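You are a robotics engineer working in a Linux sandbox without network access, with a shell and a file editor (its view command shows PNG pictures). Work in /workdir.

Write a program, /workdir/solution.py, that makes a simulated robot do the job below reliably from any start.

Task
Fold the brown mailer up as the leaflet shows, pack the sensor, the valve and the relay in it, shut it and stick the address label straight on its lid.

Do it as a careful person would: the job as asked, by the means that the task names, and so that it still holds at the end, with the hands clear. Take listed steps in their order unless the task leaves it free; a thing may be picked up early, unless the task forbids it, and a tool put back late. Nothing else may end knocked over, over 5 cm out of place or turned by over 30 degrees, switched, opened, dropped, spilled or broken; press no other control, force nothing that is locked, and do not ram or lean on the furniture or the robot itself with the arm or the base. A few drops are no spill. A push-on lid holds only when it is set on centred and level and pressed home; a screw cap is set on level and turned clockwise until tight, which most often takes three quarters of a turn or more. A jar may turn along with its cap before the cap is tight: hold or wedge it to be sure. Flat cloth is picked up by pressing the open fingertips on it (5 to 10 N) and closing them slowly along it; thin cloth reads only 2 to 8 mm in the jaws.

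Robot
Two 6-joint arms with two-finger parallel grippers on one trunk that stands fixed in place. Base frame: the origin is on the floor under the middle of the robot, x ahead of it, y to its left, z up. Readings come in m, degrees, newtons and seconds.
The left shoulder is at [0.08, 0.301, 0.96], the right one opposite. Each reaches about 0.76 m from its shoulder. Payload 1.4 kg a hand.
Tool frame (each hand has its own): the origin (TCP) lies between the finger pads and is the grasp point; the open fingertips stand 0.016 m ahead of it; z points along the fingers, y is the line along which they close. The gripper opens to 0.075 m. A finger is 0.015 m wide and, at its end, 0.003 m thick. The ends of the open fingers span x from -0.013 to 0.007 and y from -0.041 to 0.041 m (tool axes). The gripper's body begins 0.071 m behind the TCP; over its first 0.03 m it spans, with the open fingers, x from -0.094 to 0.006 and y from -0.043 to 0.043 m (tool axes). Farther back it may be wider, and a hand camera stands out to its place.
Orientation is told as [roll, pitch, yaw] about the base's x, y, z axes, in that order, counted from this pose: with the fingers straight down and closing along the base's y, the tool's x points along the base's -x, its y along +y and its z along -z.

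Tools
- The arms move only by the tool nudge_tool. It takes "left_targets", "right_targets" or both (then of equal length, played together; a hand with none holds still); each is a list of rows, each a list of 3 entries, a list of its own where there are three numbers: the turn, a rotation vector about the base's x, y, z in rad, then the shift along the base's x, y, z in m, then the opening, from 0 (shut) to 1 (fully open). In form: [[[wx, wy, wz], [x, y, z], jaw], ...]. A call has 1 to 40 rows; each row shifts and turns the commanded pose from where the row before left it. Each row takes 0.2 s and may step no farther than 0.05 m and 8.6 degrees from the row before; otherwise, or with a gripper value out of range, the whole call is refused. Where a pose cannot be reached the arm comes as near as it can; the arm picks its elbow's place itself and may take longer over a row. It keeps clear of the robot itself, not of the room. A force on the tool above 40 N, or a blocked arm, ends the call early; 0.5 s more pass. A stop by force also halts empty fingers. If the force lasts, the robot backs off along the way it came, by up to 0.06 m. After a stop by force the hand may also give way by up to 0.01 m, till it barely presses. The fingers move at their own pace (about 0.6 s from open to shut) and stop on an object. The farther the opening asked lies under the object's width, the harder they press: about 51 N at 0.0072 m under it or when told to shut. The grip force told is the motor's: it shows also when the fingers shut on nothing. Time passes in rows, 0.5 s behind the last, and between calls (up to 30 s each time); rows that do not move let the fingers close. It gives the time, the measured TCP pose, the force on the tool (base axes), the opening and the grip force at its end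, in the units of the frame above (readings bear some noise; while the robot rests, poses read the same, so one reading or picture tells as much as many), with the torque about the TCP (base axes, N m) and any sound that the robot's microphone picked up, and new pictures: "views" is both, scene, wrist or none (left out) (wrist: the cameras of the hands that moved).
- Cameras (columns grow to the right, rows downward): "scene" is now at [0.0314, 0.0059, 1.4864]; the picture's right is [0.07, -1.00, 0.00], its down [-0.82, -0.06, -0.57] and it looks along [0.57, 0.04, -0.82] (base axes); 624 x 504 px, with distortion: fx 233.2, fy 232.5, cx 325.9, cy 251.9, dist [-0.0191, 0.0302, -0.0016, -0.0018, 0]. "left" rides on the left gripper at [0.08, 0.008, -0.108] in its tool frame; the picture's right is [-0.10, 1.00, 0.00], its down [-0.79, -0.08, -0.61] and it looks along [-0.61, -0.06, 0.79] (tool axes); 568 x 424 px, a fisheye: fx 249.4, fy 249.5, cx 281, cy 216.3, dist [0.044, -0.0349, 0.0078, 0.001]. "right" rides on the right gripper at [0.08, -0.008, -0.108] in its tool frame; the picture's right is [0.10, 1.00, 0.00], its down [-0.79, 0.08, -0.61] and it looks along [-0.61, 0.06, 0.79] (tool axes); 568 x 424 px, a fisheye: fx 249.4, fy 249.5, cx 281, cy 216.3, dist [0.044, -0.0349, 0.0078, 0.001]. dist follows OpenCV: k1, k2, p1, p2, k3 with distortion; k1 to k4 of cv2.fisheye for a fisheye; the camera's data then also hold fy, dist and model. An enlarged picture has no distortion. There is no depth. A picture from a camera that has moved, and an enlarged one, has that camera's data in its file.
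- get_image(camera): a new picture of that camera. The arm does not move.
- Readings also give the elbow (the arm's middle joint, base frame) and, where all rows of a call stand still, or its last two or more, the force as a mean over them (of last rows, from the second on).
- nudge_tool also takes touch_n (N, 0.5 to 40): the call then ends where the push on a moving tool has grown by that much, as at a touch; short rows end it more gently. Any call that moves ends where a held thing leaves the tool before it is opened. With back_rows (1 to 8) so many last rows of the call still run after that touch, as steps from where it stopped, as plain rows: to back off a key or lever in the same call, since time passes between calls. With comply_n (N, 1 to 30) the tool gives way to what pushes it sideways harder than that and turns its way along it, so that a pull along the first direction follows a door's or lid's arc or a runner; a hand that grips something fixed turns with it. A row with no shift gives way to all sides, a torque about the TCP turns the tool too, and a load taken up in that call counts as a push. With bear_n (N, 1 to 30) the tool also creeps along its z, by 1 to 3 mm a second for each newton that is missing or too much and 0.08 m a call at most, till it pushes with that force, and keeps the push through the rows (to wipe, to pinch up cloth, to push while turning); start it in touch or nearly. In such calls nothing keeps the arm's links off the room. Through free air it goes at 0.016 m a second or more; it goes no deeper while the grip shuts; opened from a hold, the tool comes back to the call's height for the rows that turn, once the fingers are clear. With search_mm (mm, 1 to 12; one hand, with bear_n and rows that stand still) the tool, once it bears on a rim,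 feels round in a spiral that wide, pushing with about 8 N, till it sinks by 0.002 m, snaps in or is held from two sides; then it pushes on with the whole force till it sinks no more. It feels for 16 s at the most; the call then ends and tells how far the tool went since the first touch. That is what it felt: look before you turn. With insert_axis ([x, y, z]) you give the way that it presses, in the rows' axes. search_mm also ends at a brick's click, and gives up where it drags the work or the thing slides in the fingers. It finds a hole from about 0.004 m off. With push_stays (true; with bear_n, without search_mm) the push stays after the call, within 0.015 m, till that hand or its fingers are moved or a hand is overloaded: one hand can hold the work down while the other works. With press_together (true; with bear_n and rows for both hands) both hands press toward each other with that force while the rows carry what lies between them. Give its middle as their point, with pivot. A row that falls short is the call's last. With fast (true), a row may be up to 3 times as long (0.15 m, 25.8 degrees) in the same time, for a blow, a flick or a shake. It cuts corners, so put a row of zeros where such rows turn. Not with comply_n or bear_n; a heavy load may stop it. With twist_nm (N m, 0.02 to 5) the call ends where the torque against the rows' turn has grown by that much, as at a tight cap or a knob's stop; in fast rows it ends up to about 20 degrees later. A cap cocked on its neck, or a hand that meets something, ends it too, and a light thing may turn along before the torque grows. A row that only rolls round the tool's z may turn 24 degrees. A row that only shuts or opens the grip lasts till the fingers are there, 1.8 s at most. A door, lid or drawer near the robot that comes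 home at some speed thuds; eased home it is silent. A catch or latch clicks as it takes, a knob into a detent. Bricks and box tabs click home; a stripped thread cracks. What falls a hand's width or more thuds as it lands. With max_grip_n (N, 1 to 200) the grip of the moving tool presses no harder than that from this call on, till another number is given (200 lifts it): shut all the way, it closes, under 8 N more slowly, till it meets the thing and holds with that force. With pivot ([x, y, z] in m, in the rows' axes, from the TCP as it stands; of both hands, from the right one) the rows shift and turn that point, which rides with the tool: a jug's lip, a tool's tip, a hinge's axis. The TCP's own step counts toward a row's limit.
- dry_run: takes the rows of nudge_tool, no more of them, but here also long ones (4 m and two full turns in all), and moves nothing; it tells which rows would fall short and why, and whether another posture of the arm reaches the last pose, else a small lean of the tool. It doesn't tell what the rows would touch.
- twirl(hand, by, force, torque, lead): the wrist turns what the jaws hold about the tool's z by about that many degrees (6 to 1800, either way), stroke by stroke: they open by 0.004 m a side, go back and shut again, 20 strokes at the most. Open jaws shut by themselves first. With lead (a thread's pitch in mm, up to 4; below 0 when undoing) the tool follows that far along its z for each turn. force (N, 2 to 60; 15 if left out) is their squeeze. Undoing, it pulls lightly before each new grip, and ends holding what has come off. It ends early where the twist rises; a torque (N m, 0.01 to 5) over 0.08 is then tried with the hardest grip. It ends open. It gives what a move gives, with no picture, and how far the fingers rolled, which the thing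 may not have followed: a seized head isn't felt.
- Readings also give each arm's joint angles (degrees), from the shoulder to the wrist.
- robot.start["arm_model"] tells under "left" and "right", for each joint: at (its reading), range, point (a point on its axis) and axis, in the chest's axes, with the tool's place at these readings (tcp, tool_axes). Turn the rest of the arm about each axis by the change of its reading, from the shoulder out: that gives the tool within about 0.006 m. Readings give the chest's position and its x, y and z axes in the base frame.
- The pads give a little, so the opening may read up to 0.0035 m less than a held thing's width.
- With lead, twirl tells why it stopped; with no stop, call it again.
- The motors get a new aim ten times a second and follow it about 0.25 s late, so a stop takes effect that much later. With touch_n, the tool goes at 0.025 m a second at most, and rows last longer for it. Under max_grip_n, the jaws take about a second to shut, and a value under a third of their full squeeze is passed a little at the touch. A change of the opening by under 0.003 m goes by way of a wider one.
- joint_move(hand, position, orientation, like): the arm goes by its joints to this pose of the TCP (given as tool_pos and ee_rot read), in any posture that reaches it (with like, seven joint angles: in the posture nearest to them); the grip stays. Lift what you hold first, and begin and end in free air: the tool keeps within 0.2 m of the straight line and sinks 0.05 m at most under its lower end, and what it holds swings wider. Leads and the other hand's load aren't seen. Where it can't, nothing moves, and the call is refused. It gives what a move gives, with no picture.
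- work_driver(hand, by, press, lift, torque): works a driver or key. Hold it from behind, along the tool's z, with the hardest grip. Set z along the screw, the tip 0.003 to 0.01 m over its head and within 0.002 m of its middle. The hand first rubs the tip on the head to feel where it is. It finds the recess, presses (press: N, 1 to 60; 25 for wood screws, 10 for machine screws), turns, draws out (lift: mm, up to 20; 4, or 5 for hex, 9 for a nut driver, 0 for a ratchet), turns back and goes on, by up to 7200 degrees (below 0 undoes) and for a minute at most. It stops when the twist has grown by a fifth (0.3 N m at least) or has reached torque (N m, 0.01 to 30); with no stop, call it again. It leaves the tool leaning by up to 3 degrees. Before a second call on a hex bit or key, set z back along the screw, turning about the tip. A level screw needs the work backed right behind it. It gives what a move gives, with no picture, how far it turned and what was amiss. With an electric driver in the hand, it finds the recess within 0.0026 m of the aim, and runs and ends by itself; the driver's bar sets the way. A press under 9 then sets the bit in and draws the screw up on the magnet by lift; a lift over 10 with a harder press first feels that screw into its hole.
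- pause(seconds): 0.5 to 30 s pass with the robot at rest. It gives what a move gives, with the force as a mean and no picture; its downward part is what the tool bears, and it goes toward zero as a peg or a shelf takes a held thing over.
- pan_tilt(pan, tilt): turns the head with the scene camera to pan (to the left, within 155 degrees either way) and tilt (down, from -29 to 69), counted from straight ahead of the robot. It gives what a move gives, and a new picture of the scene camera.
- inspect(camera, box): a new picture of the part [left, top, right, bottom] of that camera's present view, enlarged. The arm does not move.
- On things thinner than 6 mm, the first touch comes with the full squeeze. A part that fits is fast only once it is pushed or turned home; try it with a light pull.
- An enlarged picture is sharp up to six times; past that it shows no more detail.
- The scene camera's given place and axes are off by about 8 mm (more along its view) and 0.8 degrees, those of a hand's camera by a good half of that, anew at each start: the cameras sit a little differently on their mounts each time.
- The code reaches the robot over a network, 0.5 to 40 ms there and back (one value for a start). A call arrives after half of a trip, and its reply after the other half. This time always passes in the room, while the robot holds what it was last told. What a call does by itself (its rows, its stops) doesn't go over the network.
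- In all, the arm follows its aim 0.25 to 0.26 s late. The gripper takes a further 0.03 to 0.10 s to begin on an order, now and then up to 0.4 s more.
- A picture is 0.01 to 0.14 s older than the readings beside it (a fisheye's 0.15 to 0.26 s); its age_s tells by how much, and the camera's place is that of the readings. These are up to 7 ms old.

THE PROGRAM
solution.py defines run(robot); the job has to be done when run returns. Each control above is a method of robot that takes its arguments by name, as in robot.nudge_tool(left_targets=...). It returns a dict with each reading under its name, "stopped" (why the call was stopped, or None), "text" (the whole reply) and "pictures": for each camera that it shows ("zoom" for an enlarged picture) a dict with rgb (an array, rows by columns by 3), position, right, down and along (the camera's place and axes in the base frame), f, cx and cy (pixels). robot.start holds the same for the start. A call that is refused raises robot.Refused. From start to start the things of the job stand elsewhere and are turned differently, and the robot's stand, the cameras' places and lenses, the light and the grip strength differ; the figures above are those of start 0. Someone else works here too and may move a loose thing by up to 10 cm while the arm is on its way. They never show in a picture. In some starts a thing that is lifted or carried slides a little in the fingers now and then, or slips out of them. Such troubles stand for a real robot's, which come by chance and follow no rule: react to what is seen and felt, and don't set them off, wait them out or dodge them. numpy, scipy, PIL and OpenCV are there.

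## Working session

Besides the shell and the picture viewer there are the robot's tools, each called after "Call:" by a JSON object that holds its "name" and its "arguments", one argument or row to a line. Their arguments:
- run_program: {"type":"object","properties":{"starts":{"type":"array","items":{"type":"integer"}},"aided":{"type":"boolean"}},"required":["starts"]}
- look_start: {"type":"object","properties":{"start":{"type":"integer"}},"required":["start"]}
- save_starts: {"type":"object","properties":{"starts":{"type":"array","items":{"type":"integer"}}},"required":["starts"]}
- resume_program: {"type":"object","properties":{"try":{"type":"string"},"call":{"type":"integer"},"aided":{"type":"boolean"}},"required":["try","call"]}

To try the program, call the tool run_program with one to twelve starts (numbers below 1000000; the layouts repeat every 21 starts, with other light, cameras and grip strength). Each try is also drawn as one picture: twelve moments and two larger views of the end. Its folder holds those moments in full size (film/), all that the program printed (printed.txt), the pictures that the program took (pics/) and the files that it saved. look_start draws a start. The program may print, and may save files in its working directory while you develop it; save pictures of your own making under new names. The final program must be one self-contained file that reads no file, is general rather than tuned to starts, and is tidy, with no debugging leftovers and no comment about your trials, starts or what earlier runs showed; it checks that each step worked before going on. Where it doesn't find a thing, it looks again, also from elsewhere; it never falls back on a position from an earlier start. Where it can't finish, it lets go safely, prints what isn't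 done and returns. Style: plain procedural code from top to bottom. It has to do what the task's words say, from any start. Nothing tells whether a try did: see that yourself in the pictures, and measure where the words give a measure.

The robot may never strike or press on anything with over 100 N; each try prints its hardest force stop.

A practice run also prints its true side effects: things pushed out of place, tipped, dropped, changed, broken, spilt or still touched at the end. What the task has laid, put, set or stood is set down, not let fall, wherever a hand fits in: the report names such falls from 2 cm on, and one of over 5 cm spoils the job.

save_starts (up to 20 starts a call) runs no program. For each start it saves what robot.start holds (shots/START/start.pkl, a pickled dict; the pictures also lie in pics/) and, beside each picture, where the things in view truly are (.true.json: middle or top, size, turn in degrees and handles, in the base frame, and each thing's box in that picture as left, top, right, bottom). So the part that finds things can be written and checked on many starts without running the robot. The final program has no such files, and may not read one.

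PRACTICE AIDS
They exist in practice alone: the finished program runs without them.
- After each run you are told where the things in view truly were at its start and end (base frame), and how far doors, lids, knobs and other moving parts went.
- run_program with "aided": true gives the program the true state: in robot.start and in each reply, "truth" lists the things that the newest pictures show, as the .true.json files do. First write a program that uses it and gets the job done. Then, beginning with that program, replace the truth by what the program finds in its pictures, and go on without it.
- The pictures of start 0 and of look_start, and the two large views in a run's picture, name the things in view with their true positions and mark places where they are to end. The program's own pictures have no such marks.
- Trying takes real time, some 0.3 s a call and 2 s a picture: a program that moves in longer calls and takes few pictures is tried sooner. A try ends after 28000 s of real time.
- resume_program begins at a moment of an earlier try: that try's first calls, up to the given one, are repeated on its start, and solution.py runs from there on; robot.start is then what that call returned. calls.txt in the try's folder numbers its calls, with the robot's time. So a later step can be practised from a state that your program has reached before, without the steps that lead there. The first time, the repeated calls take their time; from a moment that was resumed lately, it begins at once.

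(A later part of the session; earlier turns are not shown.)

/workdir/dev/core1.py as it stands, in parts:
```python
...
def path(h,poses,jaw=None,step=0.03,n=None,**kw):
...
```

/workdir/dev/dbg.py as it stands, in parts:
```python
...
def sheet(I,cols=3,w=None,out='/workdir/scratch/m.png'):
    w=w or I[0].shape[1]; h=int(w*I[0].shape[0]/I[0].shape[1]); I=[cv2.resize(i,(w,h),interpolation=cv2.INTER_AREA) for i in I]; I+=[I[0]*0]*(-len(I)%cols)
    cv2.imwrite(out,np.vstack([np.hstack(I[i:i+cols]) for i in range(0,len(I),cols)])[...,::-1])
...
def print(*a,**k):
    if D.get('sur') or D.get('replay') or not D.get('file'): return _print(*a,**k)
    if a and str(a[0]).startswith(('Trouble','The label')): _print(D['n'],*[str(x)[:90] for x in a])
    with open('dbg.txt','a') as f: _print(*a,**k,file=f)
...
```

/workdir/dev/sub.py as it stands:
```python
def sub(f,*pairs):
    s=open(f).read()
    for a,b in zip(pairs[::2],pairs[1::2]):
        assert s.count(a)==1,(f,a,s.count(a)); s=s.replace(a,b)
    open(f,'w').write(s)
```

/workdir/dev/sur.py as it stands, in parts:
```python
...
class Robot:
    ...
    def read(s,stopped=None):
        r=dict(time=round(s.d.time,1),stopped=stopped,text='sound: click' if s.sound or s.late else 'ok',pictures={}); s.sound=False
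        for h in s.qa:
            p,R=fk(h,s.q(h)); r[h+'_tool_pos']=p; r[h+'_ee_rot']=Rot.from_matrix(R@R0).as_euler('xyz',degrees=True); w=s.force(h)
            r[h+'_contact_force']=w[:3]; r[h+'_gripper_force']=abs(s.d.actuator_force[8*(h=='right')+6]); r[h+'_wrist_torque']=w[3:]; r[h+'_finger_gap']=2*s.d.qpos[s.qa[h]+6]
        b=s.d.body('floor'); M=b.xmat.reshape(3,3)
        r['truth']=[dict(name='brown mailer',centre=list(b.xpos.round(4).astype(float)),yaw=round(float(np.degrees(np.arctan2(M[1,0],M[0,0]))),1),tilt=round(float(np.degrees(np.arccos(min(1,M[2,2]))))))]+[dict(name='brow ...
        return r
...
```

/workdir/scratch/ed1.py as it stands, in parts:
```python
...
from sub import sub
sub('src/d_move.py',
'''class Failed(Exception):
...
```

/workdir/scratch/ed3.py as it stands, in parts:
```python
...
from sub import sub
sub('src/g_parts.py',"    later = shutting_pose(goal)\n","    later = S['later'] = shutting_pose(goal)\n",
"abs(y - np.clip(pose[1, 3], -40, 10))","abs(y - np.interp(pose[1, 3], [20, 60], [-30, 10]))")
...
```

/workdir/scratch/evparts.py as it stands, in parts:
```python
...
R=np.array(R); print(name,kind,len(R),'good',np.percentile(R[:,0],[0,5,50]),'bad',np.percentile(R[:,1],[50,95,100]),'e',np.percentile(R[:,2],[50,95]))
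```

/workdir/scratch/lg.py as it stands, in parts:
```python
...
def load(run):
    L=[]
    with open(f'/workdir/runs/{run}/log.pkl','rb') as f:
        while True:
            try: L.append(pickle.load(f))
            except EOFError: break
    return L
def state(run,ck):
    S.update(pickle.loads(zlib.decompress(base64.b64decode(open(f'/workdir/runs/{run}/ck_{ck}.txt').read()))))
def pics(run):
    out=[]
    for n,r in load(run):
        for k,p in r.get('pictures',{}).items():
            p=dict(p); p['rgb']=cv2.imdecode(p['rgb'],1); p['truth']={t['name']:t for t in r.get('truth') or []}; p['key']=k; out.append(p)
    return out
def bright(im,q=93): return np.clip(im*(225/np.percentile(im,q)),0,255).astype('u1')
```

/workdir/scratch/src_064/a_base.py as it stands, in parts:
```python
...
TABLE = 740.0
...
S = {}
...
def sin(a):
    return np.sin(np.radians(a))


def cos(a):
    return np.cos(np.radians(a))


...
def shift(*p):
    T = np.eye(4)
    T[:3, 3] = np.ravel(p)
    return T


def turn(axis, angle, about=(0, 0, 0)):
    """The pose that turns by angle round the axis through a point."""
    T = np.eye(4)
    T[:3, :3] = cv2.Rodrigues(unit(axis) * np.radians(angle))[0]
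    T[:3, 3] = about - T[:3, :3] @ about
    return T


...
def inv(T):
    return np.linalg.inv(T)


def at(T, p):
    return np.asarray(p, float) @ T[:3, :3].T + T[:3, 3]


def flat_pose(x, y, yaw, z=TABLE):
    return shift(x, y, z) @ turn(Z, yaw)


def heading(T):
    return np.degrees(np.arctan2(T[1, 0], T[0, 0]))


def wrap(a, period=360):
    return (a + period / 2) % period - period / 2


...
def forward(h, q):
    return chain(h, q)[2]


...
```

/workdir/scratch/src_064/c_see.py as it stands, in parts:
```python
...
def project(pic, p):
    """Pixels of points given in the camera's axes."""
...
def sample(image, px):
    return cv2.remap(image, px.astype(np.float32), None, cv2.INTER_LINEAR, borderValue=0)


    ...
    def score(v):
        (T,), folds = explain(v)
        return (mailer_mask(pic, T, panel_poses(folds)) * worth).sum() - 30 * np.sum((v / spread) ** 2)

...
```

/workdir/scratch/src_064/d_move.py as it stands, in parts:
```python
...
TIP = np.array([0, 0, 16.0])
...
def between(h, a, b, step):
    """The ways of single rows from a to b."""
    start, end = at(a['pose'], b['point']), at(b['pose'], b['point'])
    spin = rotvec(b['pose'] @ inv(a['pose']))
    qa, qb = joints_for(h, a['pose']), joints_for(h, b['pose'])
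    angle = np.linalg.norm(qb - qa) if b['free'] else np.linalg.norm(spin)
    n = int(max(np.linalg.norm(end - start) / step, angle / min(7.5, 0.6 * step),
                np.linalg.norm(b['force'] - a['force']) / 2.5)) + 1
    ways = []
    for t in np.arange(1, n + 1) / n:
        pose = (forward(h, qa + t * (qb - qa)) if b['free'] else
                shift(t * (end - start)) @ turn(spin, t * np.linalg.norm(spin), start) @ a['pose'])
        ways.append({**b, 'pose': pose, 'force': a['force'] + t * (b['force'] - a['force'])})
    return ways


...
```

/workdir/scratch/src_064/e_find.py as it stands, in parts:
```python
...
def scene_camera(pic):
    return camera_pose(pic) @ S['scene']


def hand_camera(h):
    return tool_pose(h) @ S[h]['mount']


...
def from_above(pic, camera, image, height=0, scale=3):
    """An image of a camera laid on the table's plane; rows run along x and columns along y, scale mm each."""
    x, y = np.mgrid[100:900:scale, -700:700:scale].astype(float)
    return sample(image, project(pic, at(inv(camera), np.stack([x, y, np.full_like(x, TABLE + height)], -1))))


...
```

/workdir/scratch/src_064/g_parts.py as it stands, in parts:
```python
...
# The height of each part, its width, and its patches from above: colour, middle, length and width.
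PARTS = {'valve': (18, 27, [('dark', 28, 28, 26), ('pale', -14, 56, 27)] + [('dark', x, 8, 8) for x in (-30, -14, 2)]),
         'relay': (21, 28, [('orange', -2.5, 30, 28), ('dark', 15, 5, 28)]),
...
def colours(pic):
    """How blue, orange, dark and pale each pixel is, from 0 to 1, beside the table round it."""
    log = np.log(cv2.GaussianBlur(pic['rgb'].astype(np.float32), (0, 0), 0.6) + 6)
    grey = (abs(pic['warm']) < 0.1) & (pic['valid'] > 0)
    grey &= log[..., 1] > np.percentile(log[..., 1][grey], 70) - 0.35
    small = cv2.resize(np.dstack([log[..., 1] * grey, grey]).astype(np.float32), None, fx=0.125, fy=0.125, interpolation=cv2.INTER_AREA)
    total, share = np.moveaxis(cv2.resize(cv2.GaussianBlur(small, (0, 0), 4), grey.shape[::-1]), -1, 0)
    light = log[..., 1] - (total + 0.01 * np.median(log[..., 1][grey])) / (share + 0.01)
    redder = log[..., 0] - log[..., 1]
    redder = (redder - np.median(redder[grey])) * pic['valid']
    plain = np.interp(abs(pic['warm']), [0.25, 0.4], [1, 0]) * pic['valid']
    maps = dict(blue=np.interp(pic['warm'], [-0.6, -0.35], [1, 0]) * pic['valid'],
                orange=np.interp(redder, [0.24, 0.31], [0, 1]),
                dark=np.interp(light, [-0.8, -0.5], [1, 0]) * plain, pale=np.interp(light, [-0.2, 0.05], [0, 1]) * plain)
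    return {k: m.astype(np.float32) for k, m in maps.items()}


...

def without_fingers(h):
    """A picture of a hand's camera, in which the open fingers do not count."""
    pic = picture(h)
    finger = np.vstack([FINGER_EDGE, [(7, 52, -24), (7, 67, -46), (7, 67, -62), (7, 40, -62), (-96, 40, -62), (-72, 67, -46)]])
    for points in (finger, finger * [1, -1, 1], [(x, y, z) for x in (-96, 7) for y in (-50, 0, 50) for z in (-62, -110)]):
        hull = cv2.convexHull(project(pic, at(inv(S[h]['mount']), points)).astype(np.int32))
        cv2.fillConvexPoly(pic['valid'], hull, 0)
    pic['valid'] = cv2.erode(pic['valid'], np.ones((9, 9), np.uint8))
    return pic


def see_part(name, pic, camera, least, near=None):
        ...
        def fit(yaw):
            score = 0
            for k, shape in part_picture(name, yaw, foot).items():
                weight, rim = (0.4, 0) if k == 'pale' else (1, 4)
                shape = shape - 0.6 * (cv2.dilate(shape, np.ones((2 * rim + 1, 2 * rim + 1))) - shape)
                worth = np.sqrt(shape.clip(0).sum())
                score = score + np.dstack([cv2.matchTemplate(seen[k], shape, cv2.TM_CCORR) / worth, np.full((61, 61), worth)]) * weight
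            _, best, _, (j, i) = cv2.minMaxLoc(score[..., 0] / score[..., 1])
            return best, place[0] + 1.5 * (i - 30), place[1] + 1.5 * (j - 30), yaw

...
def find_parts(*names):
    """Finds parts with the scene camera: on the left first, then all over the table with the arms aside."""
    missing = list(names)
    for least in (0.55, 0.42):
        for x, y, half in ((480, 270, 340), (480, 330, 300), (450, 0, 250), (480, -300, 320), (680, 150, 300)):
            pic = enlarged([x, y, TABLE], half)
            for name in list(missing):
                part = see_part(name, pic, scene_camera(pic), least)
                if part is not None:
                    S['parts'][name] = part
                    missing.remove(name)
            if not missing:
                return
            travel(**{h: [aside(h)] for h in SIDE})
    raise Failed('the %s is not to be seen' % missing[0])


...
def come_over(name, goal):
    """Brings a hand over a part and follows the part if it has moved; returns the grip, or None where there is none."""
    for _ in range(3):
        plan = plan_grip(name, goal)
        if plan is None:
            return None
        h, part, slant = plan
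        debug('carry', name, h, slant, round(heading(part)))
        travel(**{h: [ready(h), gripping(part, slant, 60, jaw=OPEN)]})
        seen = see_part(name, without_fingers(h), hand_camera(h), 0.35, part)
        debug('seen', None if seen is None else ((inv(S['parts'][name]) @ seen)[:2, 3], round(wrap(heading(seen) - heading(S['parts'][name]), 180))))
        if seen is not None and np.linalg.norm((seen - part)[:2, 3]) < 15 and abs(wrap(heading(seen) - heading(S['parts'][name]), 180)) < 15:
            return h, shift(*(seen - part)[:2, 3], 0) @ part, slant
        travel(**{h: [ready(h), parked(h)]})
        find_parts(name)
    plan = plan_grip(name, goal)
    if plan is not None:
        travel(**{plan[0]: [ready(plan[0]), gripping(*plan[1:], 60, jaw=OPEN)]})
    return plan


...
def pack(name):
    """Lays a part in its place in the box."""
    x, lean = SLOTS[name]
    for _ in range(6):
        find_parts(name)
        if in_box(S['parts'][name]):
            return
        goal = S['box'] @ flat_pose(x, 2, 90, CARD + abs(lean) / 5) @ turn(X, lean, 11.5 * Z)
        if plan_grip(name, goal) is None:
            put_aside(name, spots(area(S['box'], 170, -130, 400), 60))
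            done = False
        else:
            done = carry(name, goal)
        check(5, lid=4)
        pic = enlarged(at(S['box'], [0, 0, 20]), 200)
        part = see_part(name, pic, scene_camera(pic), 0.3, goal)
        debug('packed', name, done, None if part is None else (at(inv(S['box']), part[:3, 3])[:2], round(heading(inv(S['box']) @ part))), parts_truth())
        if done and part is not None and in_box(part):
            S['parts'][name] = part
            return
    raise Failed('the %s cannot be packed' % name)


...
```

```bash
cd /workdir; cat dev/e32.py dev/mk.sh; ls dev scratch | head -150; cat scratch/evparts.py; cat scratch/lg.py
```

```text
def run(robot):
    D['file']=True
    if STATE: restore(robot)
    else: begin(robot); S['step']=0
    while S['step']<len(STEPS):
        what,*a=STEPS[S['step']]
        if not attempt(*a):
            _print('FAILED in',what,'call',D['n'])
            try: withdraw()
            except Exception: print(traceback.format_exc())
            return
        S['step']+=1; checkpoint('%02d'%S['step']); print('   done:',what)
        if S['step']==globals().get('UNTIL'): break
#!/bin/bash
# mk.sh prog.py [run:checkpoint ...]
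cd /workdir; cat src/[a-y]_*.py dev/dbg.py $1 > solution.py; shift
python3 - "$@" >> solution.py <<'P'
import sys,pickle,zlib,base64
out={}
for a in sys.argv[1:]:
    run,ck=a.split(':'); t=open(f'runs/{run}/ck_{ck}.txt').read(); n=int(open(f'runs/{run}/ck_{ck}.n').read())
    out[pickle.loads(zlib.decompress(base64.b64decode(t)))['reply']['time']]=(t,n); print(run,'call',n,file=sys.stderr)
print('STATE=',out or None)
P
python3 -m py_compile solution.py
dev:
L.py
body.py
cal1.py
cal2.py
core0.py
core1.py
core2.py
dbg.py
e1.py
e10.py
e11.py
e12.py
e13.py
e14.py
e15.py
e16.py
e17.py
e18.py
e19.py
e2.py
e20.py
e21.py
e22.py
e23.py
e24.py
e25.py
e26.py
e27.py
e28.py
e29.py
e3.py
e30.py
e32.py
e33.py
e35.py
e4.py
e5.py
e6.py
e7.py
e8.py
e9.py
est.py
fit1.py
fl2.sh
flt.sh
gd.py
go.py
go2.py
guard.py
handview.py
kin.py
km.py
lay.py
lg.sh
lid.py
mk.sh
mont.py
o.py
r.py
rect.py
replay.py
sub.py
sur.py
t1.py
t2.py
t29.py
t3.py
t31.py
t34.py
tops.py
v.py

scratch:
a.txt
after.py
all.png
cal0.pkl
cal1.pkl
ed1.py
ed2.py
ed3.py
env_395_0.npy
env_395_110.npy
env_433_-60.npy
env_433_0.npy
evparts.py
four.sh
h_lid_old.py
h_lid_v2.py
k1.py
lab1.py
lab2.py
lab3.py
lab4.py
leaf.png
lg.py
m.png
mk1.py
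mk2.py
mkparts.py
o_(395,0,'left').txt
o_(433,0,'left').txt
out_0.txt
out_1.txt
out_2.txt
out_3.txt
out_4.txt
out_5.txt
p_(395,110,'right').txt
p_(433,-60,'left').txt
parts.pkl
plan.py
q1.py
q2.py
q3.py
q4.py
rect.png
rect_raw.png
rp
rp_064_start0.pkl
rp_064_start10.pkl
rp_064_start12.pkl
rp_064_start13.pkl
rp_064_start4.pkl
rp_064_start7.pkl
src_058
src_062
src_063
src_064
src_labelok
src_lidok
t.py
t1.py
t2.py
t3.py
t4.py
t5.py
t6.py
t7.py
t8.py
tp.py
exec(open('/workdir/scratch/lg.py').read())
O=pickle.load(open('scratch/parts.pkl','rb')); name=sys.argv[1]; kind=sys.argv[2]; R=[]
cand=[]
def debug(*a,**k):
    if a[0]=='part': cand.append(a[2:])
for o in O:
    if (o['k']=='zoom')!=(kind!='hand') or name not in o['truth']: continue
    t=o['truth'][name]; c=np.array(t['centre'])*1000; S.update(front=o['front'],edge=o['edge'])
    b=o['truth'].get('brown mailer'); boxed=b is not None and np.linalg.norm(np.array(b['centre'][:2])*1000-c[:2])<85
    if kind!='hand' and boxed!=(kind=='box'): continue
    pic=dict(o['pic']); pic['rgb']=cv2.imdecode(pic['rgb'],1); prepare(pic)
    u,v=project(pic,at(inv(o['cam']),c))
    if not (25<u<pic['rgb'].shape[1]-25 and 25<v<pic['rgb'].shape[0]-25) or c[2]>770: continue
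    near=flat_pose(c[0]+6,c[1]-5,0) if kind!='table' else None
    if kind=='hand':
        if np.linalg.norm(at(o['cam'],[0,90,180])[:2]-c[:2])>130: continue
        S[o['k']]={'mount':o['mount']}; picture=lambda h:pic; pic=without_fingers(o['k'])
    cand.clear(); p=see_part(name,pic,o['cam'],0.2,near)
    good=[x[0] for x in cand if np.hypot(x[1]-c[0],x[2]-c[1])<24]; bad=[x[0] for x in cand if np.hypot(x[1]-c[0],x[2]-c[1])>=24]
    e=np.linalg.norm(p[:2,3]-c[:2]) if p is not None else 999; dy=wrap(heading(p)-t['yaw'],180) if p is not None else 0
    R.append((max(good+[0]),max(bad+[0]),e,dy))
    if e>22 or abs(dy)>10 or max(good+[0])-max(bad+[0])<0.08: print(o['run'],o['n'],'good %.2f bad %.2f e %.0f dy %.0f'%R[-1])
R=np.array(R); print(name,kind,len(R),'good',np.percentile(R[:,0],[0,5,50]),'bad',np.percentile(R[:,1],[50,95,100]),'e',np.percentile(R[:,2],[50,95]))
exec(open('/workdir/dev/L.py').read())
def load(run):
    L=[]
    with open(f'/workdir/runs/{run}/log.pkl','rb') as f:
        while True:
            try: L.append(pickle.load(f))
            except EOFError: break
    return L
def state(run,ck):
    S.update(pickle.loads(zlib.decompress(base64.b64decode(open(f'/workdir/runs/{run}/ck_{ck}.txt').read()))))
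def pics(run):
    out=[]
    for n,r in load(run):
        for k,p in r.get('pictures',{}).items():
            p=dict(p); p['rgb']=cv2.imdecode(p['rgb'],1); p['truth']={t['name']:t for t in r.get('truth') or []}; p['key']=k; out.append(p)
    return out
def bright(im,q=93): return np.clip(im*(225/np.percentile(im,q)),0,255).astype('u1')
```

```bash
cd /workdir; cat dev/dbg.py dev/L.py; cat scratch/mkparts.py; cat dev/km.py | head -80; cat dev/sub.py; grep -n "def sheet" -A12 -r dev/*.py scratch/lg.py | head -30
```

```text
def overlay(pic,T,folds,up=1):
    im=cv2.resize(pic['rgb'],None,fx=up,fy=up,interpolation=cv2.INTER_CUBIC); im=np.clip(im*(225/np.percentile(im,95)),0,255).astype('u1').copy(); poses=panel_poses(folds)
    for name,(rim,_) in RIMS.items():
        p=project(pic,at(T@poses[name],rim.mean(0))); cv2.polylines(im,[(np.clip((p+.5)*up-.5,-3000,3000)*8).astype('i4')],True,(255,0,255),1,cv2.LINE_AA,3)
    for p in match(pic,T,folds,3)[2]: cv2.circle(im,tuple(((p+.5)*up).astype(int)),1,(0,255,0),-1)
    return im
def sheet(I,cols=3,w=None,out='/workdir/scratch/m.png'):
    w=w or I[0].shape[1]; h=int(w*I[0].shape[0]/I[0].shape[1]); I=[cv2.resize(i,(w,h),interpolation=cv2.INTER_AREA) for i in I]; I+=[I[0]*0]*(-len(I)%cols)
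    cv2.imwrite(out,np.vstack([np.hstack(I[i:i+cols]) for i in range(0,len(I),cols)])[...,::-1])
import pickle,zlib,base64,traceback,time
np.set_printoptions(precision=1,suppress=True,linewidth=200)
D=dict(n=0,k=0,truth={})
_call=call
def call(name,**kw):
    r=_call(name,**kw); D['n']+=1
    if not D.get('sur') and not D.get('replay'):
        with open('log.pkl','ab') as f: pickle.dump((name,{**r,'pictures':{k:{**p,'rgb':cv2.imencode('.png',p['rgb'])[1]} for k,p in (r.get('pictures') or {}).items()}}),f)
    if r.get('truth'): D['truth']={t['name'].replace('brown mailer ',''):t for t in r['truth']}; D['tn']=D['n']
    ex=[l for l in r.get('text','').split('\n') if l and name=='nudge_tool' and not l.startswith(('left_','right_','time','chest','head','left joint','right joint','stops so far'))]
    if ex: print('  !',D['n'],ex)
    return r
_ov=overlay
def debug(*a,overlay=None):
    print('[%d]'%D['n'],*a,end='')
    if overlay and 'rgb' in overlay[0]:
        cv2.imwrite('o%03d.jpg'%D['n'],_ov(*overlay)[...,::-1])
        pickle.dump(({k:v for k,v in overlay[0].items() if k not in('brown','pale','warm','valid','red')},*overlay[1:]),open('o%03d.pkl'%D['n'],'wb'))
    print(' '+truths() if D.get('tn')==D['n'] else '')
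def truths():
    T=D['truth']; o=' '.join('%s=%.0f'%(k.replace('left ','L').replace('right ','R').replace(' wall','').replace(' ',''),v['now']) for k,v in T.items() if abs(v.get('now',0))>0.7)
    if 'brown mailer' in T: t=T['brown mailer']; o+=' box%s y%.0f t%d'%(at(inv(S['box']),np.array(t['centre'])*1000).round(0),wrap(t['yaw']-heading(S['box'])),t['tilt'])
    return '| '+o
def rep(h,tag=''):
    print('[%d]'%D['n'],tag,h[0],'at',where(h),'miss',miss(h),'rot',S['box'][:3,:3].T@rotvec(tool_pose(h)@inv(S[h]['way']['pose'])),'F',S['box'][:3,:3].T@S['reply'][h+'_contact_force'],'gap %.1f grip %.0f'%(gap(h),S['reply'][h+'_gripper_force']))
def peek(tag='',cam='scene',c=(0,0,30),half=170):
    if D.get('sur'): call('inspect')
    elif cam=='scene': p=enlarged(at(S['box'],c),half)
    else: p=picture(cam)
    debug(tag)
    if not D.get('sur') and not D.get('replay'): cv2.imwrite('o%03d.jpg'%D['n'],np.clip(p['rgb'][...,::-1]*(225/np.percentile(p['rgb'],95)),0,255).astype("u1"))
def checkpoint(name):
    st={k:v for k,v in S.items() if k not in('robot','reply','view')}; st['view']={k:(v if k!='rgb' else np.zeros(v.shape,'u1')) for k,v in S['view'].items() if k not in('brown','pale','warm','valid','red')}
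    st['reply']={k:v for k,v in S['reply'].items() if k not in('pictures','truth')}
    open('ck_%s.txt'%name,'w').write(base64.b64encode(zlib.compress(pickle.dumps(st))).decode()); print('CHECKPOINT',name,'call',D['n'],'t',S['reply']['time'])
    open('ck_%s.n'%name,'w').write(str(D['n']))
def restore(robot):
    t,n=STATE[min(STATE,key=lambda t:abs(t-robot.start['time']))]; S.update(pickle.loads(zlib.decompress(base64.b64decode(t)))); S['robot']=robot; D['n']=n
_print=print
def print(*a,**k):
    if D.get('sur') or D.get('replay') or not D.get('file'): return _print(*a,**k)
    if a and str(a[0]).startswith(('Trouble','The label')): _print(D['n'],*[str(x)[:90] for x in a])
    with open('dbg.txt','a') as f: _print(*a,**k,file=f)
def parts_truth():
    T=D['truth']; b=T.get('brown mailer')
    if not b: return ''
    B=flat_pose(b['centre'][0]*1000,b['centre'][1]*1000,b['yaw'])
    return [(k[0],at(inv(B),np.array(T[k]['centre'])*1000).round().tolist(),round(wrap(T[k]['yaw']-b['yaw'])),round(T[k]['tilt'])) for k in PARTS if k in T and np.linalg.norm(np.subtract(T[k]['centre'],b['centre']))<0.15]

_move=move
def move(step=30,rest=0,options=None,**ways):
    for h,ws in ways.items():
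        m=min((margin(h,w['pose']),i) for i,w in enumerate(ws))
        if m[0]<-1: print('  margin',D['n']+1,h,round(m[0]),m[1],joints_for(h,ws[m[1]]['pose']).round())
    return _move(step,rest,options,**ways)
import glob,pickle,time,sys,json
for f in sorted(glob.glob('/workdir/src/[a-y]_*.py'))+['/workdir/dev/dbg.py']: exec(compile(open(f).read(),f,'exec'))
np.set_printoptions(precision=2,suppress=True,linewidth=200)
exec(open('/workdir/scratch/lg.py').read())
import re
out=[]
for d in sorted(glob.glob('runs/06[24]_*')):
    run=d[5:]; L=load(run); t=open(d+'/dbg.txt').read()
    cks=sorted(glob.glob(d+'/ck_*.txt'),key=lambda f:int(open(f[:-3]+'n').read()))
    if not cks: continue
    state(run,cks[0].split('ck_')[1][:-4])
    if 'front' not in S: continue
    seen=set()
    for n in sorted({int(x) for x in re.findall(r'\[(\d+)\] part ',t)}):
        name,r=L[n-1]; (k,p),=r['pictures'].items()
        T={t['name']:t for t in r['truth']}
        key=(k,tuple(tuple(np.round(T[a]['centre'],2)) for a in PARTS if a in T),tuple(np.round(p['along'],2)))
        if key in seen: continue
        seen.add(key)
        if k=='zoom': cam=scene_camera(p)
        else:
            S['reply']=[x for _,x in L[:n] if 'left_tool_pos' in x][-1]; S[k]['local']=np.zeros(6); cam=hand_camera(k)
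        out.append(dict(run=run,n=n,k=k,pic=p,cam=cam,truth=T,front=S['front'],edge=S['edge'],mount=None if k=='zoom' else S[k]['mount']))
pickle.dump(out,open('scratch/parts.pkl','wb')); print(len(out),sum(o['k']=='zoom' for o in out))
"kinematic margins of the late steps"
exec(open('/workdir/scratch/lg.py').read())
REC={}; ST=['']
def note(h,w):
    q=joints_for(h,w['pose']); m=margin(h,w['pose']); k=(ST[0],h[0])
    o=np.vstack([chain(h,q)[0][3:5], at(w['pose'],[[88,0,-120],[-96,45,-70],[-96,-45,-70]])])
    bx=min([x-(205 if z<1010 else 185) for x,y,z in o if abs(y)<230]+[99])
    r=REC.setdefault(k,[99,None,99,999])
    if m<r[0]: r[0]=round(m); r[1]=q.round().astype(int).tolist()
    r[2]=min(r[2],round(bx)); r[3]=min(r[3],round(o[:,2].min()-TABLE))
def move(step=30,rest=0,options=None,**ways):
    for h,ws in ways.items():
        for w in ws:
            for v in between(h,S[h]['way'],w,step): note(h,v)
            S[h]['way']=w; S[h]['jaw']=S[h]['jaw'] if w['jaw'] is None else w['jaw']
    return 'click'
def settle(*a,**k): pass
def look(*a,**k): return True
def peek(*a,**k): pass
def rep(*a,**k): pass
def debug(*a,**k): pass
def miss(h): return np.zeros(3)
def gap(h): return 2
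def do(f,*a):
    ST[0]=f.__name__; return f(*a)
def show():
    for k,r in REC.items():
        if r[0]<6 or r[2]<0 or r[3]<20: print('   ',k,r)
    REC.clear()
if __name__=='__main__':
  for bx,by in((412,15),(430,15),(430,-45),(412,-45),(425,80)):
    state('062_start1','packing'); S['left']['offsets']*=0; S['right']['offsets']*=0
    S['box']=flat_pose(bx,by,-90); print(bx,by)
    do(turn_wings); do(flatten_wing,'left'); do(flatten_wing,'right'); hold=do(hold_rim); do(turn_tuck,hold); do(tip_lid,hold); do(tuck_in,hold); do(press_lid,hold); ST[0]='see'; travel(left=[aim([-125,0,170],X-Z,Y)]); park(); S['pinch']=((0,-1),39,18,0); do(lay_label); park(); S['pinch']=((20,1),30,18,0); do(lay_label)
    show()
def sub(f,*pairs):
    s=open(f).read()
    for a,b in zip(pairs[::2],pairs[1::2]):
        assert s.count(a)==1,(f,a,s.count(a)); s=s.replace(a,b)
    open(f,'w').write(s)
dev/dbg.py:7:def sheet(I,cols=3,w=None,out='/workdir/scratch/m.png'):
dev/dbg.py-8-    w=w or I[0].shape[1]; h=int(w*I[0].shape[0]/I[0].shape[1]); I=[cv2.resize(i,(w,h),interpolation=cv2.INTER_AREA) for i in I]; I+=[I[0]*0]*(-len(I)%cols)
dev/dbg.py-9-    cv2.imwrite(out,np.vstack([np.hstack(I[i:i+cols]) for i in range(0,len(I),cols)])[...,::-1])
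dev/dbg.py-10-import pickle,zlib,base64,traceback,time
dev/dbg.py-11-np.set_printoptions(precision=1,suppress=True,linewidth=200)
dev/dbg.py-12-D=dict(n=0,k=0,truth={})
dev/dbg.py-13-_call=call
dev/dbg.py-14-def call(name,**kw):
dev/dbg.py-15-    r=_call(name,**kw); D['n']+=1
dev/dbg.py-16-    if not D.get('sur') and not D.get('replay'):
dev/dbg.py-17-        with open('log.pkl','ab') as f: pickle.dump((name,{**r,'pictures':{k:{**p,'rgb':cv2.imencode('.png',p['rgb'])[1]} for k,p in (r.get('pictures') or {}).items()}}),f)
dev/dbg.py-18-    if r.get('truth'): D['truth']={t['name'].replace('brown mailer ',''):t for t in r['truth']}; D['tn']=D['n']
dev/dbg.py-19-    ex=[l for l in r.get('text','').split('\n') if l and name=='nudge_tool' and not l.startswith(('left_','right_','time','chest','head','left joint','right joint','stops so far'))]
--
dev/sur.py:177:    def sheet(s,views=((0,35),),c=(0.37,0,0.83),sc=850,cols=4,n=12,out='/workdir/scratch/m.png',**kw):
dev/sur.py-178-        F=s.frames if len(s.frames)<=n else [s.frames[int(i)] for i in np.linspace(0,len(s.frames)-1,n)]
dev/sur.py-179-        I=[s.draw(f,*v,np.array(c),sc,**kw) for f in F for v in views]; I+=[I[0]*0]*(-len(I)%cols)
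dev/sur.py-180-        cv2.imwrite(out,np.vstack([np.hstack(I[i:i+cols]) for i in range(0,len(I),cols)])[...,::-1])
dev/sur.py-181-def contacts(s,thr=0.4):
dev/sur.py-182-    f=np.zeros(6); o={}
dev/sur.py-183-    for i in range(s.d.ncon):
dev/sur.py-184-        g=' / '.join(sorted(s.m.geom(x).name.split('#')[0] for x in s.d.contact.geom[i])); mujoco.mj_contactForce(s.m,s.d,i,f)
dev/sur.py-185-        if f[0]>thr and 'table' not in g: o[g]=round(o.get(g,0)+float(f[0]),1)
dev/sur.py-186-    return o
dev/sur.py-187-Robot.contacts=contacts
```

View /workdir/scratch/leaf.png

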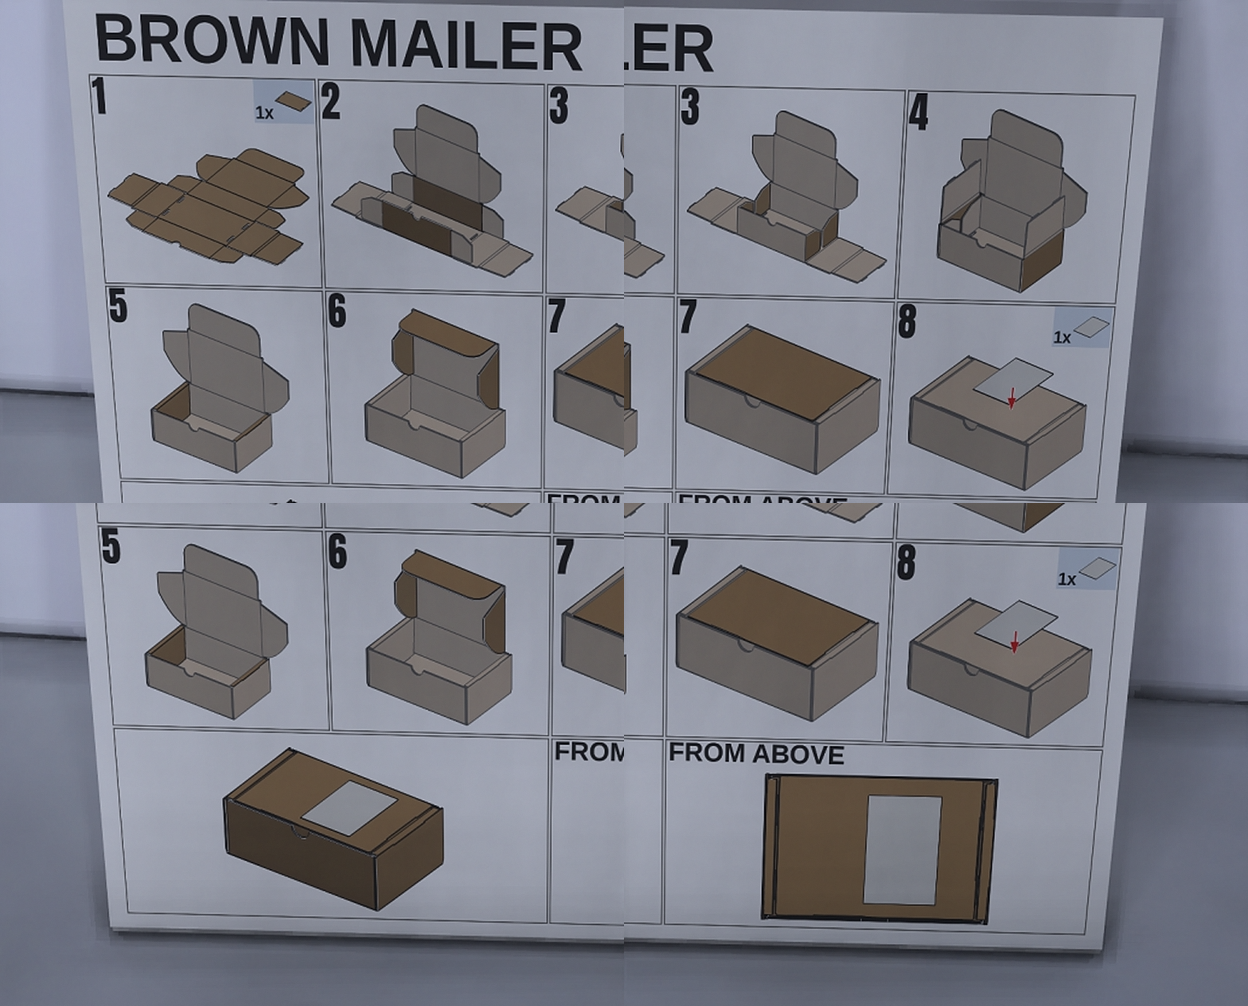

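```bash
cd /workdir; for n in valve relay sensor; do for k in table box hand; do timeout 500 python3 scratch/evparts.py $n $k > scratch/ev_${n}_$k.txt 2>&1 & done; wait; done; for f in scratch/ev_*; do echo $f $(wc -l < $f); tail -n 4 $f; done
```

```text
scratch/ev_relay_box.txt 1
relay box 34 good [0.57 0.58 0.7 ] bad [0.   0.   0.38] e [ 4.34 10.32]
scratch/ev_relay_hand.txt 9
064_start10 322 good 0.64 bad 0.00 e 12 dy -10
064_start13 251 good 0.60 bad 0.00 e 8 dy -17
064_start2 36 good 0.00 bad 0.05 e 999 dy 0
relay hand 54 good [0.  0.3 0.7] bad [0.   0.02 0.05] e [  8.64 363.12]
scratch/ev_relay_table.txt 1
relay table 65 good [0.61 0.62 0.73] bad [0.   0.18 0.19] e [ 4.04 10.79]
scratch/ev_sensor_box.txt 1
sensor box 16 good [0.57 0.58 0.6 ] bad [0. 0. 0.] e [ 6.59 16.34]
scratch/ev_sensor_hand.txt 9
064_start10 36 good 0.00 bad 0.27 e 45 dy -69
064_start2 65 good 0.00 bad 0.16 e 999 dy 0
064_start3 296 good 0.49 bad 0.00 e 9 dy -16
sensor hand 47 good [0.   0.   0.52] bad [0.   0.22 0.28] e [ 9.35 43.7 ]
scratch/ev_sensor_table.txt 1
sensor table 65 good [0.57 0.58 0.65] bad [0. 0. 0.] e [ 6.54 12.38]
scratch/ev_valve_box.txt 5
062_start11 284 good 0.36 bad 0.32 e 1 dy 3
062_start11 303 good 0.38 bad 0.32 e 0 dy -0
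064_start15 249 good 0.00 bad 0.37 e 35 dy -83
valve box 52 good [0.   0.37 0.59] bad [0.32 0.36 0.37] e [ 2.77 12.59]
scratch/ev_valve_hand.txt 18
064_start2 80 good 0.00 bad 0.36 e 61 dy 51
064_start4 68 good 0.00 bad 0.26 e 63 dy -17
064_start5 282 good 0.57 bad 0.55 e 6 dy -2
valve hand 58 good [0.  0.  0.6] bad [0.44 0.55 0.7 ] e [ 7.83 63.41]
scratch/ev_valve_table.txt 4
062_start6 33 good 0.00 bad 0.64 e 53 dy -3
064_start0 33 good 0.66 bad 0.66 e 342 dy -40
064_start6 33 good 0.00 bad 0.64 e 53 dy -3
valve table 66 good [0.   0.61 0.67] bad [0.4  0.61 0.66] e [ 3.16 14.97]
```

```bash
cd /workdir; cat > scratch/vv.py <<'E'
exec(open('/workdir/scratch/lg.py').read())
O=pickle.load(open('scratch/parts.pkl','rb')); I=[]
rng=np.random.default_rng(0)
sel={'table':[], 'box':[], 'hand':[]}
for o in O:
    if 'valve' not in o['truth']: continue
    t=o['truth']['valve']; c=np.array(t['centre'])*1000
    b=o['truth'].get('brown mailer'); boxed=b is not None and np.linalg.norm(np.array(b['centre'][:2])*1000-c[:2])<85
    kind='hand' if o['k']!='zoom' else 'box' if boxed else 'table'
    pic=dict(o['pic']); pic['rgb']=cv2.imdecode(pic['rgb'],1)
    u,v=project(pic,at(inv(o['cam']),c))
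    if not (25<u<pic['rgb'].shape[1]-25 and 25<v<pic['rgb'].shape[0]-25) or c[2]>770: continue
    if kind=='hand' and np.linalg.norm(at(o['cam'],[0,90,180])[:2]-c[:2])>130: continue
    sel[kind].append((o,pic,c,t))
for kind,L in sel.items():
    for i in np.linspace(0,len(L)-1,12).astype(int):
        o,pic,c,t=L[i]
        y,x=np.mgrid[-45:45:0.75,-75:75:0.75]
        P=at(flat_pose(c[0],c[1],t['yaw'],TABLE+18+(3 if kind=='box' else 0)),np.stack([x,y,0*x],-1))
        im=sample(pic['rgb'],project(pic,at(inv(o['cam']),P))); im=bright(im,97).copy()
        cv2.putText(im,'%s %d'%(o['run'][2:].replace('_start','_'),o['n']),(2,12),0,0.4,(255,0,0),1); I.append(im)
sheet(I,6)
E
python3 scratch/vv.py
```

```text
(no output)
```

View /workdir/scratch/m.png

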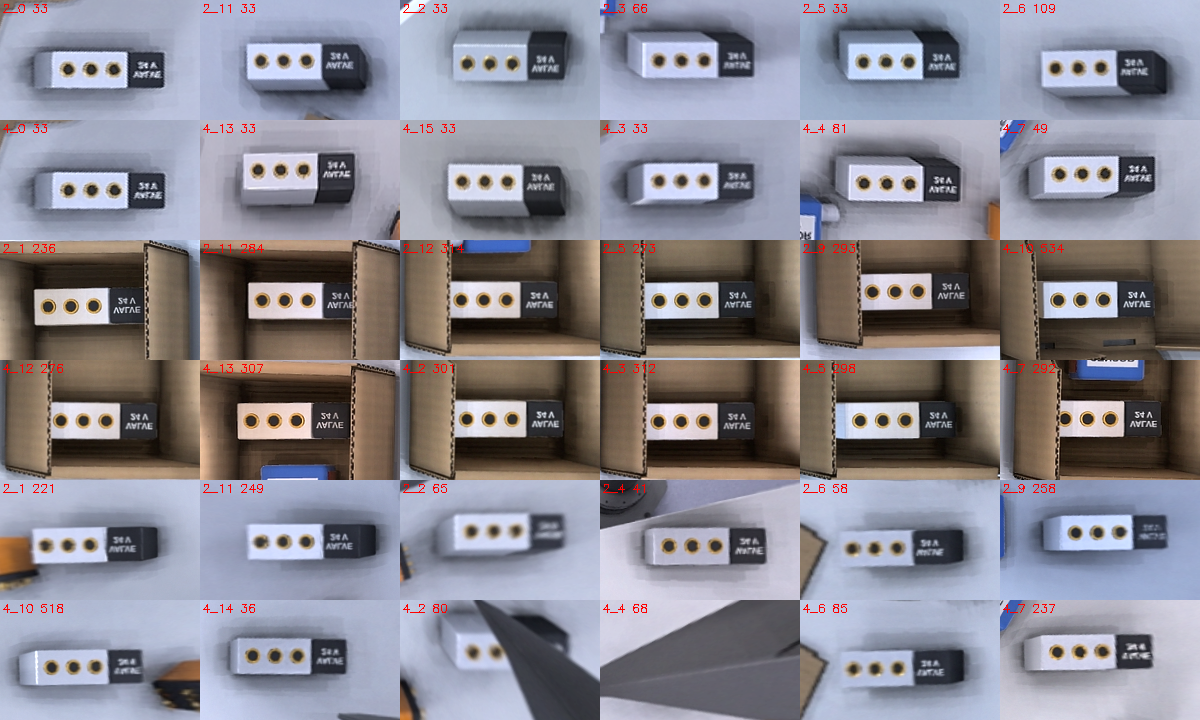

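```bash
cd /workdir; python3 - <<'E'
import sys; sys.path.insert(0,'dev')
from sub import sub
sub('src/g_parts.py',
"""('pale', -14, 56, 27)] + [('dark', x, 8, 8) for x in (-30, -14, 2)]),""",
"""('pale', -14, 56, 27)]),""",
"""dark=np.interp(light, [-0.8, -0.5], [1, 0]) * plain, pale=np.interp(light, [-0.2, 0.05], [0, 1]) * plain)""",
"""dark=np.interp(light, [-0.8, -0.5], [1, 0]) * plain, pale=np.interp(light, [-0.2, 0.05], [0, 1]) * plain,
                light=np.exp(light))""",
"""def without_fingers(h):""",
'''def valve_ports(light, yaw):
    """How well each place of a picture from above shows the valve's row of three dark ports."""
    x, y = np.mgrid[-60:61:1.5, -60:61:1.5]
    u, v = x * cos(yaw) + y * sin(yaw) + 14, y * cos(yaw) - x * sin(yaw)
    body = ((abs(u) < 24) & (abs(v) < 11)).astype(np.float32)
    ports = np.interp(np.hypot(wrap(u, 16.8), v), [3.5, 6.5], [0, 1])
    ports = (body * (ports - ports[body > 0].mean())).astype(np.float32)
    total, squares, fit = (cv2.matchTemplate(a, b, cv2.TM_CCORR) for a, b in ((light, body), (light ** 2, body), (light, ports)))
    return fit / np.linalg.norm(ports) / np.sqrt((squares - total ** 2 / body.sum()).clip(0) + 2)


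def without_fingers(h):''',
"""            _, best, _, (j, i) = cv2.minMaxLoc(score[..., 0] / score[..., 1])
""",
"""            score = score[..., 0] / score[..., 1]
            _, best, _, (j, i) = cv2.minMaxLoc(0.4 * score + 0.6 * valve_ports(seen['light'], yaw) if name == 'valve' else score)
""")
E
n=valve; for k in table box hand; do timeout 570 python3 scratch/evparts.py $n $k > scratch/ev_${n}_$k.txt 2>&1 & done; wait; cat scratch/ev_valve*
```

```text
valve box 52 good [0.69 0.7  0.8 ] bad [0.33 0.54 0.56] e [ 3.16 12.25]
062_start2 80 good 0.39 bad 0.39 e 31 dy 87
062_start4 73 good 0.00 bad 0.21 e 55 dy 14
064_start2 80 good 0.38 bad 0.39 e 40 dy -66
064_start4 68 good 0.00 bad 0.24 e 69 dy -26
valve hand 58 good [0.   0.39 0.81] bad [0.26 0.39 0.69] e [ 7.05 32.48]
valve table 66 good [0.8  0.81 0.84] bad [0.37 0.49 0.72] e [ 3.88 13.15]
```

```bash
cd /workdir; sed -i 's/bad=\[x\[0\] for x in cand if np.hypot(x\[1\]-c\[0\],x\[2\]-c\[1\])>=24\]/bad=[x[0] for x in cand if np.hypot(x[1]-c[0],x[2]-c[1])>=70]/' scratch/evparts.py; cat >> scratch/evparts.py <<'E'
print(np.sort(R[:,0]).round(2)[:14], np.sort(R[:,1]).round(2)[-6:])
E
n=valve; for k in table box; do timeout 570 python3 scratch/evparts.py $n $k > scratch/ev_${n}_$k.txt 2>&1 & done; wait; for n in valve relay sensor; do timeout 570 python3 scratch/evparts.py $n hand > scratch/ev_${n}_hand.txt 2>&1 & done; wait; cat scratch/ev_valve* scratch/ev_[rs]*hand.txt
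```

```text
valve box 52 good [0.69 0.7  0.8 ] bad [0.   0.33 0.34] e [ 3.16 12.25]
[0.69 0.7  0.7  0.7  0.73 0.73 0.73 0.74 0.74 0.75 0.75 0.75 0.75 0.75] [0.32 0.32 0.33 0.33 0.33 0.34]
062_start2 80 good 0.39 bad 0.00 e 31 dy 87
062_start4 73 good 0.00 bad 0.00 e 55 dy 14
064_start2 80 good 0.38 bad 0.00 e 40 dy -66
064_start4 68 good 0.00 bad 0.00 e 69 dy -26
valve hand 58 good [0.   0.39 0.81] bad [0.   0.36 0.39] e [ 7.05 32.48]
[0.   0.   0.38 0.39 0.64 0.74 0.74 0.74 0.75 0.76 0.77 0.77 0.77 0.77] [0.32 0.33 0.36 0.38 0.38 0.39]
valve table 66 good [0.8  0.81 0.84] bad [0.36 0.39 0.39] e [ 3.88 13.15]
[0.8  0.8  0.81 0.81 0.82 0.82 0.82 0.82 0.82 0.82 0.82 0.82 0.83 0.83] [0.38 0.39 0.39 0.39 0.39 0.39]
062_start10 36 good 0.51 bad 0.00 e 12 dy -10
062_start2 36 good 0.00 bad 0.00 e 999 dy 0
062_start2 41 good 0.00 bad 0.00 e 999 dy 0
062_start9 258 good 0.62 bad 0.00 e 6 dy -15
064_start10 36 good 0.47 bad 0.00 e 12 dy -10
064_start10 322 good 0.64 bad 0.00 e 12 dy -10
064_start13 251 good 0.60 bad 0.00 e 8 dy -17
064_start2 36 good 0.00 bad 0.00 e 999 dy 0
relay hand 54 good [0.  0.3 0.7] bad [0. 0. 0.] e [  8.64 363.12]
[0.   0.   0.   0.46 0.47 0.51 0.52 0.54 0.56 0.58 0.6  0.61 0.62 0.63] [0. 0. 0. 0. 0. 0.]
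062_start10 36 good 0.00 bad 0.00 e 45 dy -75
062_start2 65 good 0.00 bad 0.00 e 42 dy 82
062_start3 295 good 0.50 bad 0.00 e 12 dy -19
064_start0 231 good 0.49 bad 0.00 e 23 dy 3
064_start0 253 good 0.56 bad 0.00 e 24 dy 3
064_start10 36 good 0.00 bad 0.00 e 45 dy -69
064_start2 65 good 0.00 bad 0.00 e 999 dy 0
064_start3 296 good 0.49 bad 0.00 e 9 dy -16
sensor hand 47 good [0.   0.   0.52] bad [0. 0. 0.] e [ 9.35 43.7 ]
[0.   0.   0.   0.   0.4  0.47 0.47 0.47 0.48 0.48 0.49 0.49 0.49 0.49] [0. 0. 0. 0. 0. 0.]
```

```bash
cd /workdir; python3 - <<'E'
import sys; sys.path.insert(0,'dev')
from sub import sub
sub('src/g_parts.py',
"0.4 * score + 0.6 * valve_ports","0.35 * score + 0.5 * valve_ports",
"for least in (0.55, 0.42):","for least in (0.52, 0.4):",
"hand_camera(h), 0.35, part)","hand_camera(h), 0.39, part)",
"heading(S['parts'][name]), 180)) < 15:","heading(S['parts'][name]), 180)) < 25:",
"scene_camera(pic), 0.3, goal)","scene_camera(pic), 0.4, goal)")
sub('src/d_move.py',
"""        pose = (forward(h, qa + t * (qb - qa)) if b['free'] else
                shift(t * (end - start)) @ turn(spin, t * np.linalg.norm(spin), start) @ a['pose'])
""",
"""        pose = shift(t * (end - start)) @ turn(spin, t * np.linalg.norm(spin), start) @ a['pose']
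        if b['free']:
            straight, pose = pose, forward(h, qa + t * (qb - qa))
            pose = shift(max(0, (at(straight, TIP) - at(pose, TIP))[2]) * Z) @ pose
""")
E
ls runs/064_start15/ck*.txt; cat > scratch/t9.py <<'E'
exec(open('/workdir/scratch/lg.py').read())
state('064_start15','12')
print(S['front'],S['edge'],S['box'][:3,3],{k:(v[:2,3],round(heading(v))) for k,v in S['parts'].items()})
P=pics('064_start15'); p=[x for x in P if x['key']=='scene'][1]
im=from_above(p,scene_camera(p),bright(p['rgb']),0,1.5)[::-1,::-1].copy()
room=cv2.resize(S['room'],im.shape[1::-1])[::-1,::-1]; im2=im.copy(); im2[room<6]=(255,0,0)
sheet([im[:,150:750],im2[:,150:750]],2)
E
python3 scratch/t9.py
```

```text
runs/064_start15/ck_01.txt
runs/064_start15/ck_02.txt
runs/064_start15/ck_03.txt
runs/064_start15/ck_04.txt
runs/064_start15/ck_05.txt
runs/064_start15/ck_06.txt
runs/064_start15/ck_07.txt
runs/064_start15/ck_08.txt
runs/064_start15/ck_09.txt
runs/064_start15/ck_10.txt
runs/064_start15/ck_11.txt
runs/064_start15/ck_12.txt
292 374 [416.47 -27.49 740.  ] {'valve': (array([402.37,  57.21]), -84), 'relay': (array([762.74, 189.18]), 114), 'sensor': (array([526.96, 318.2 ]), 0)}
```

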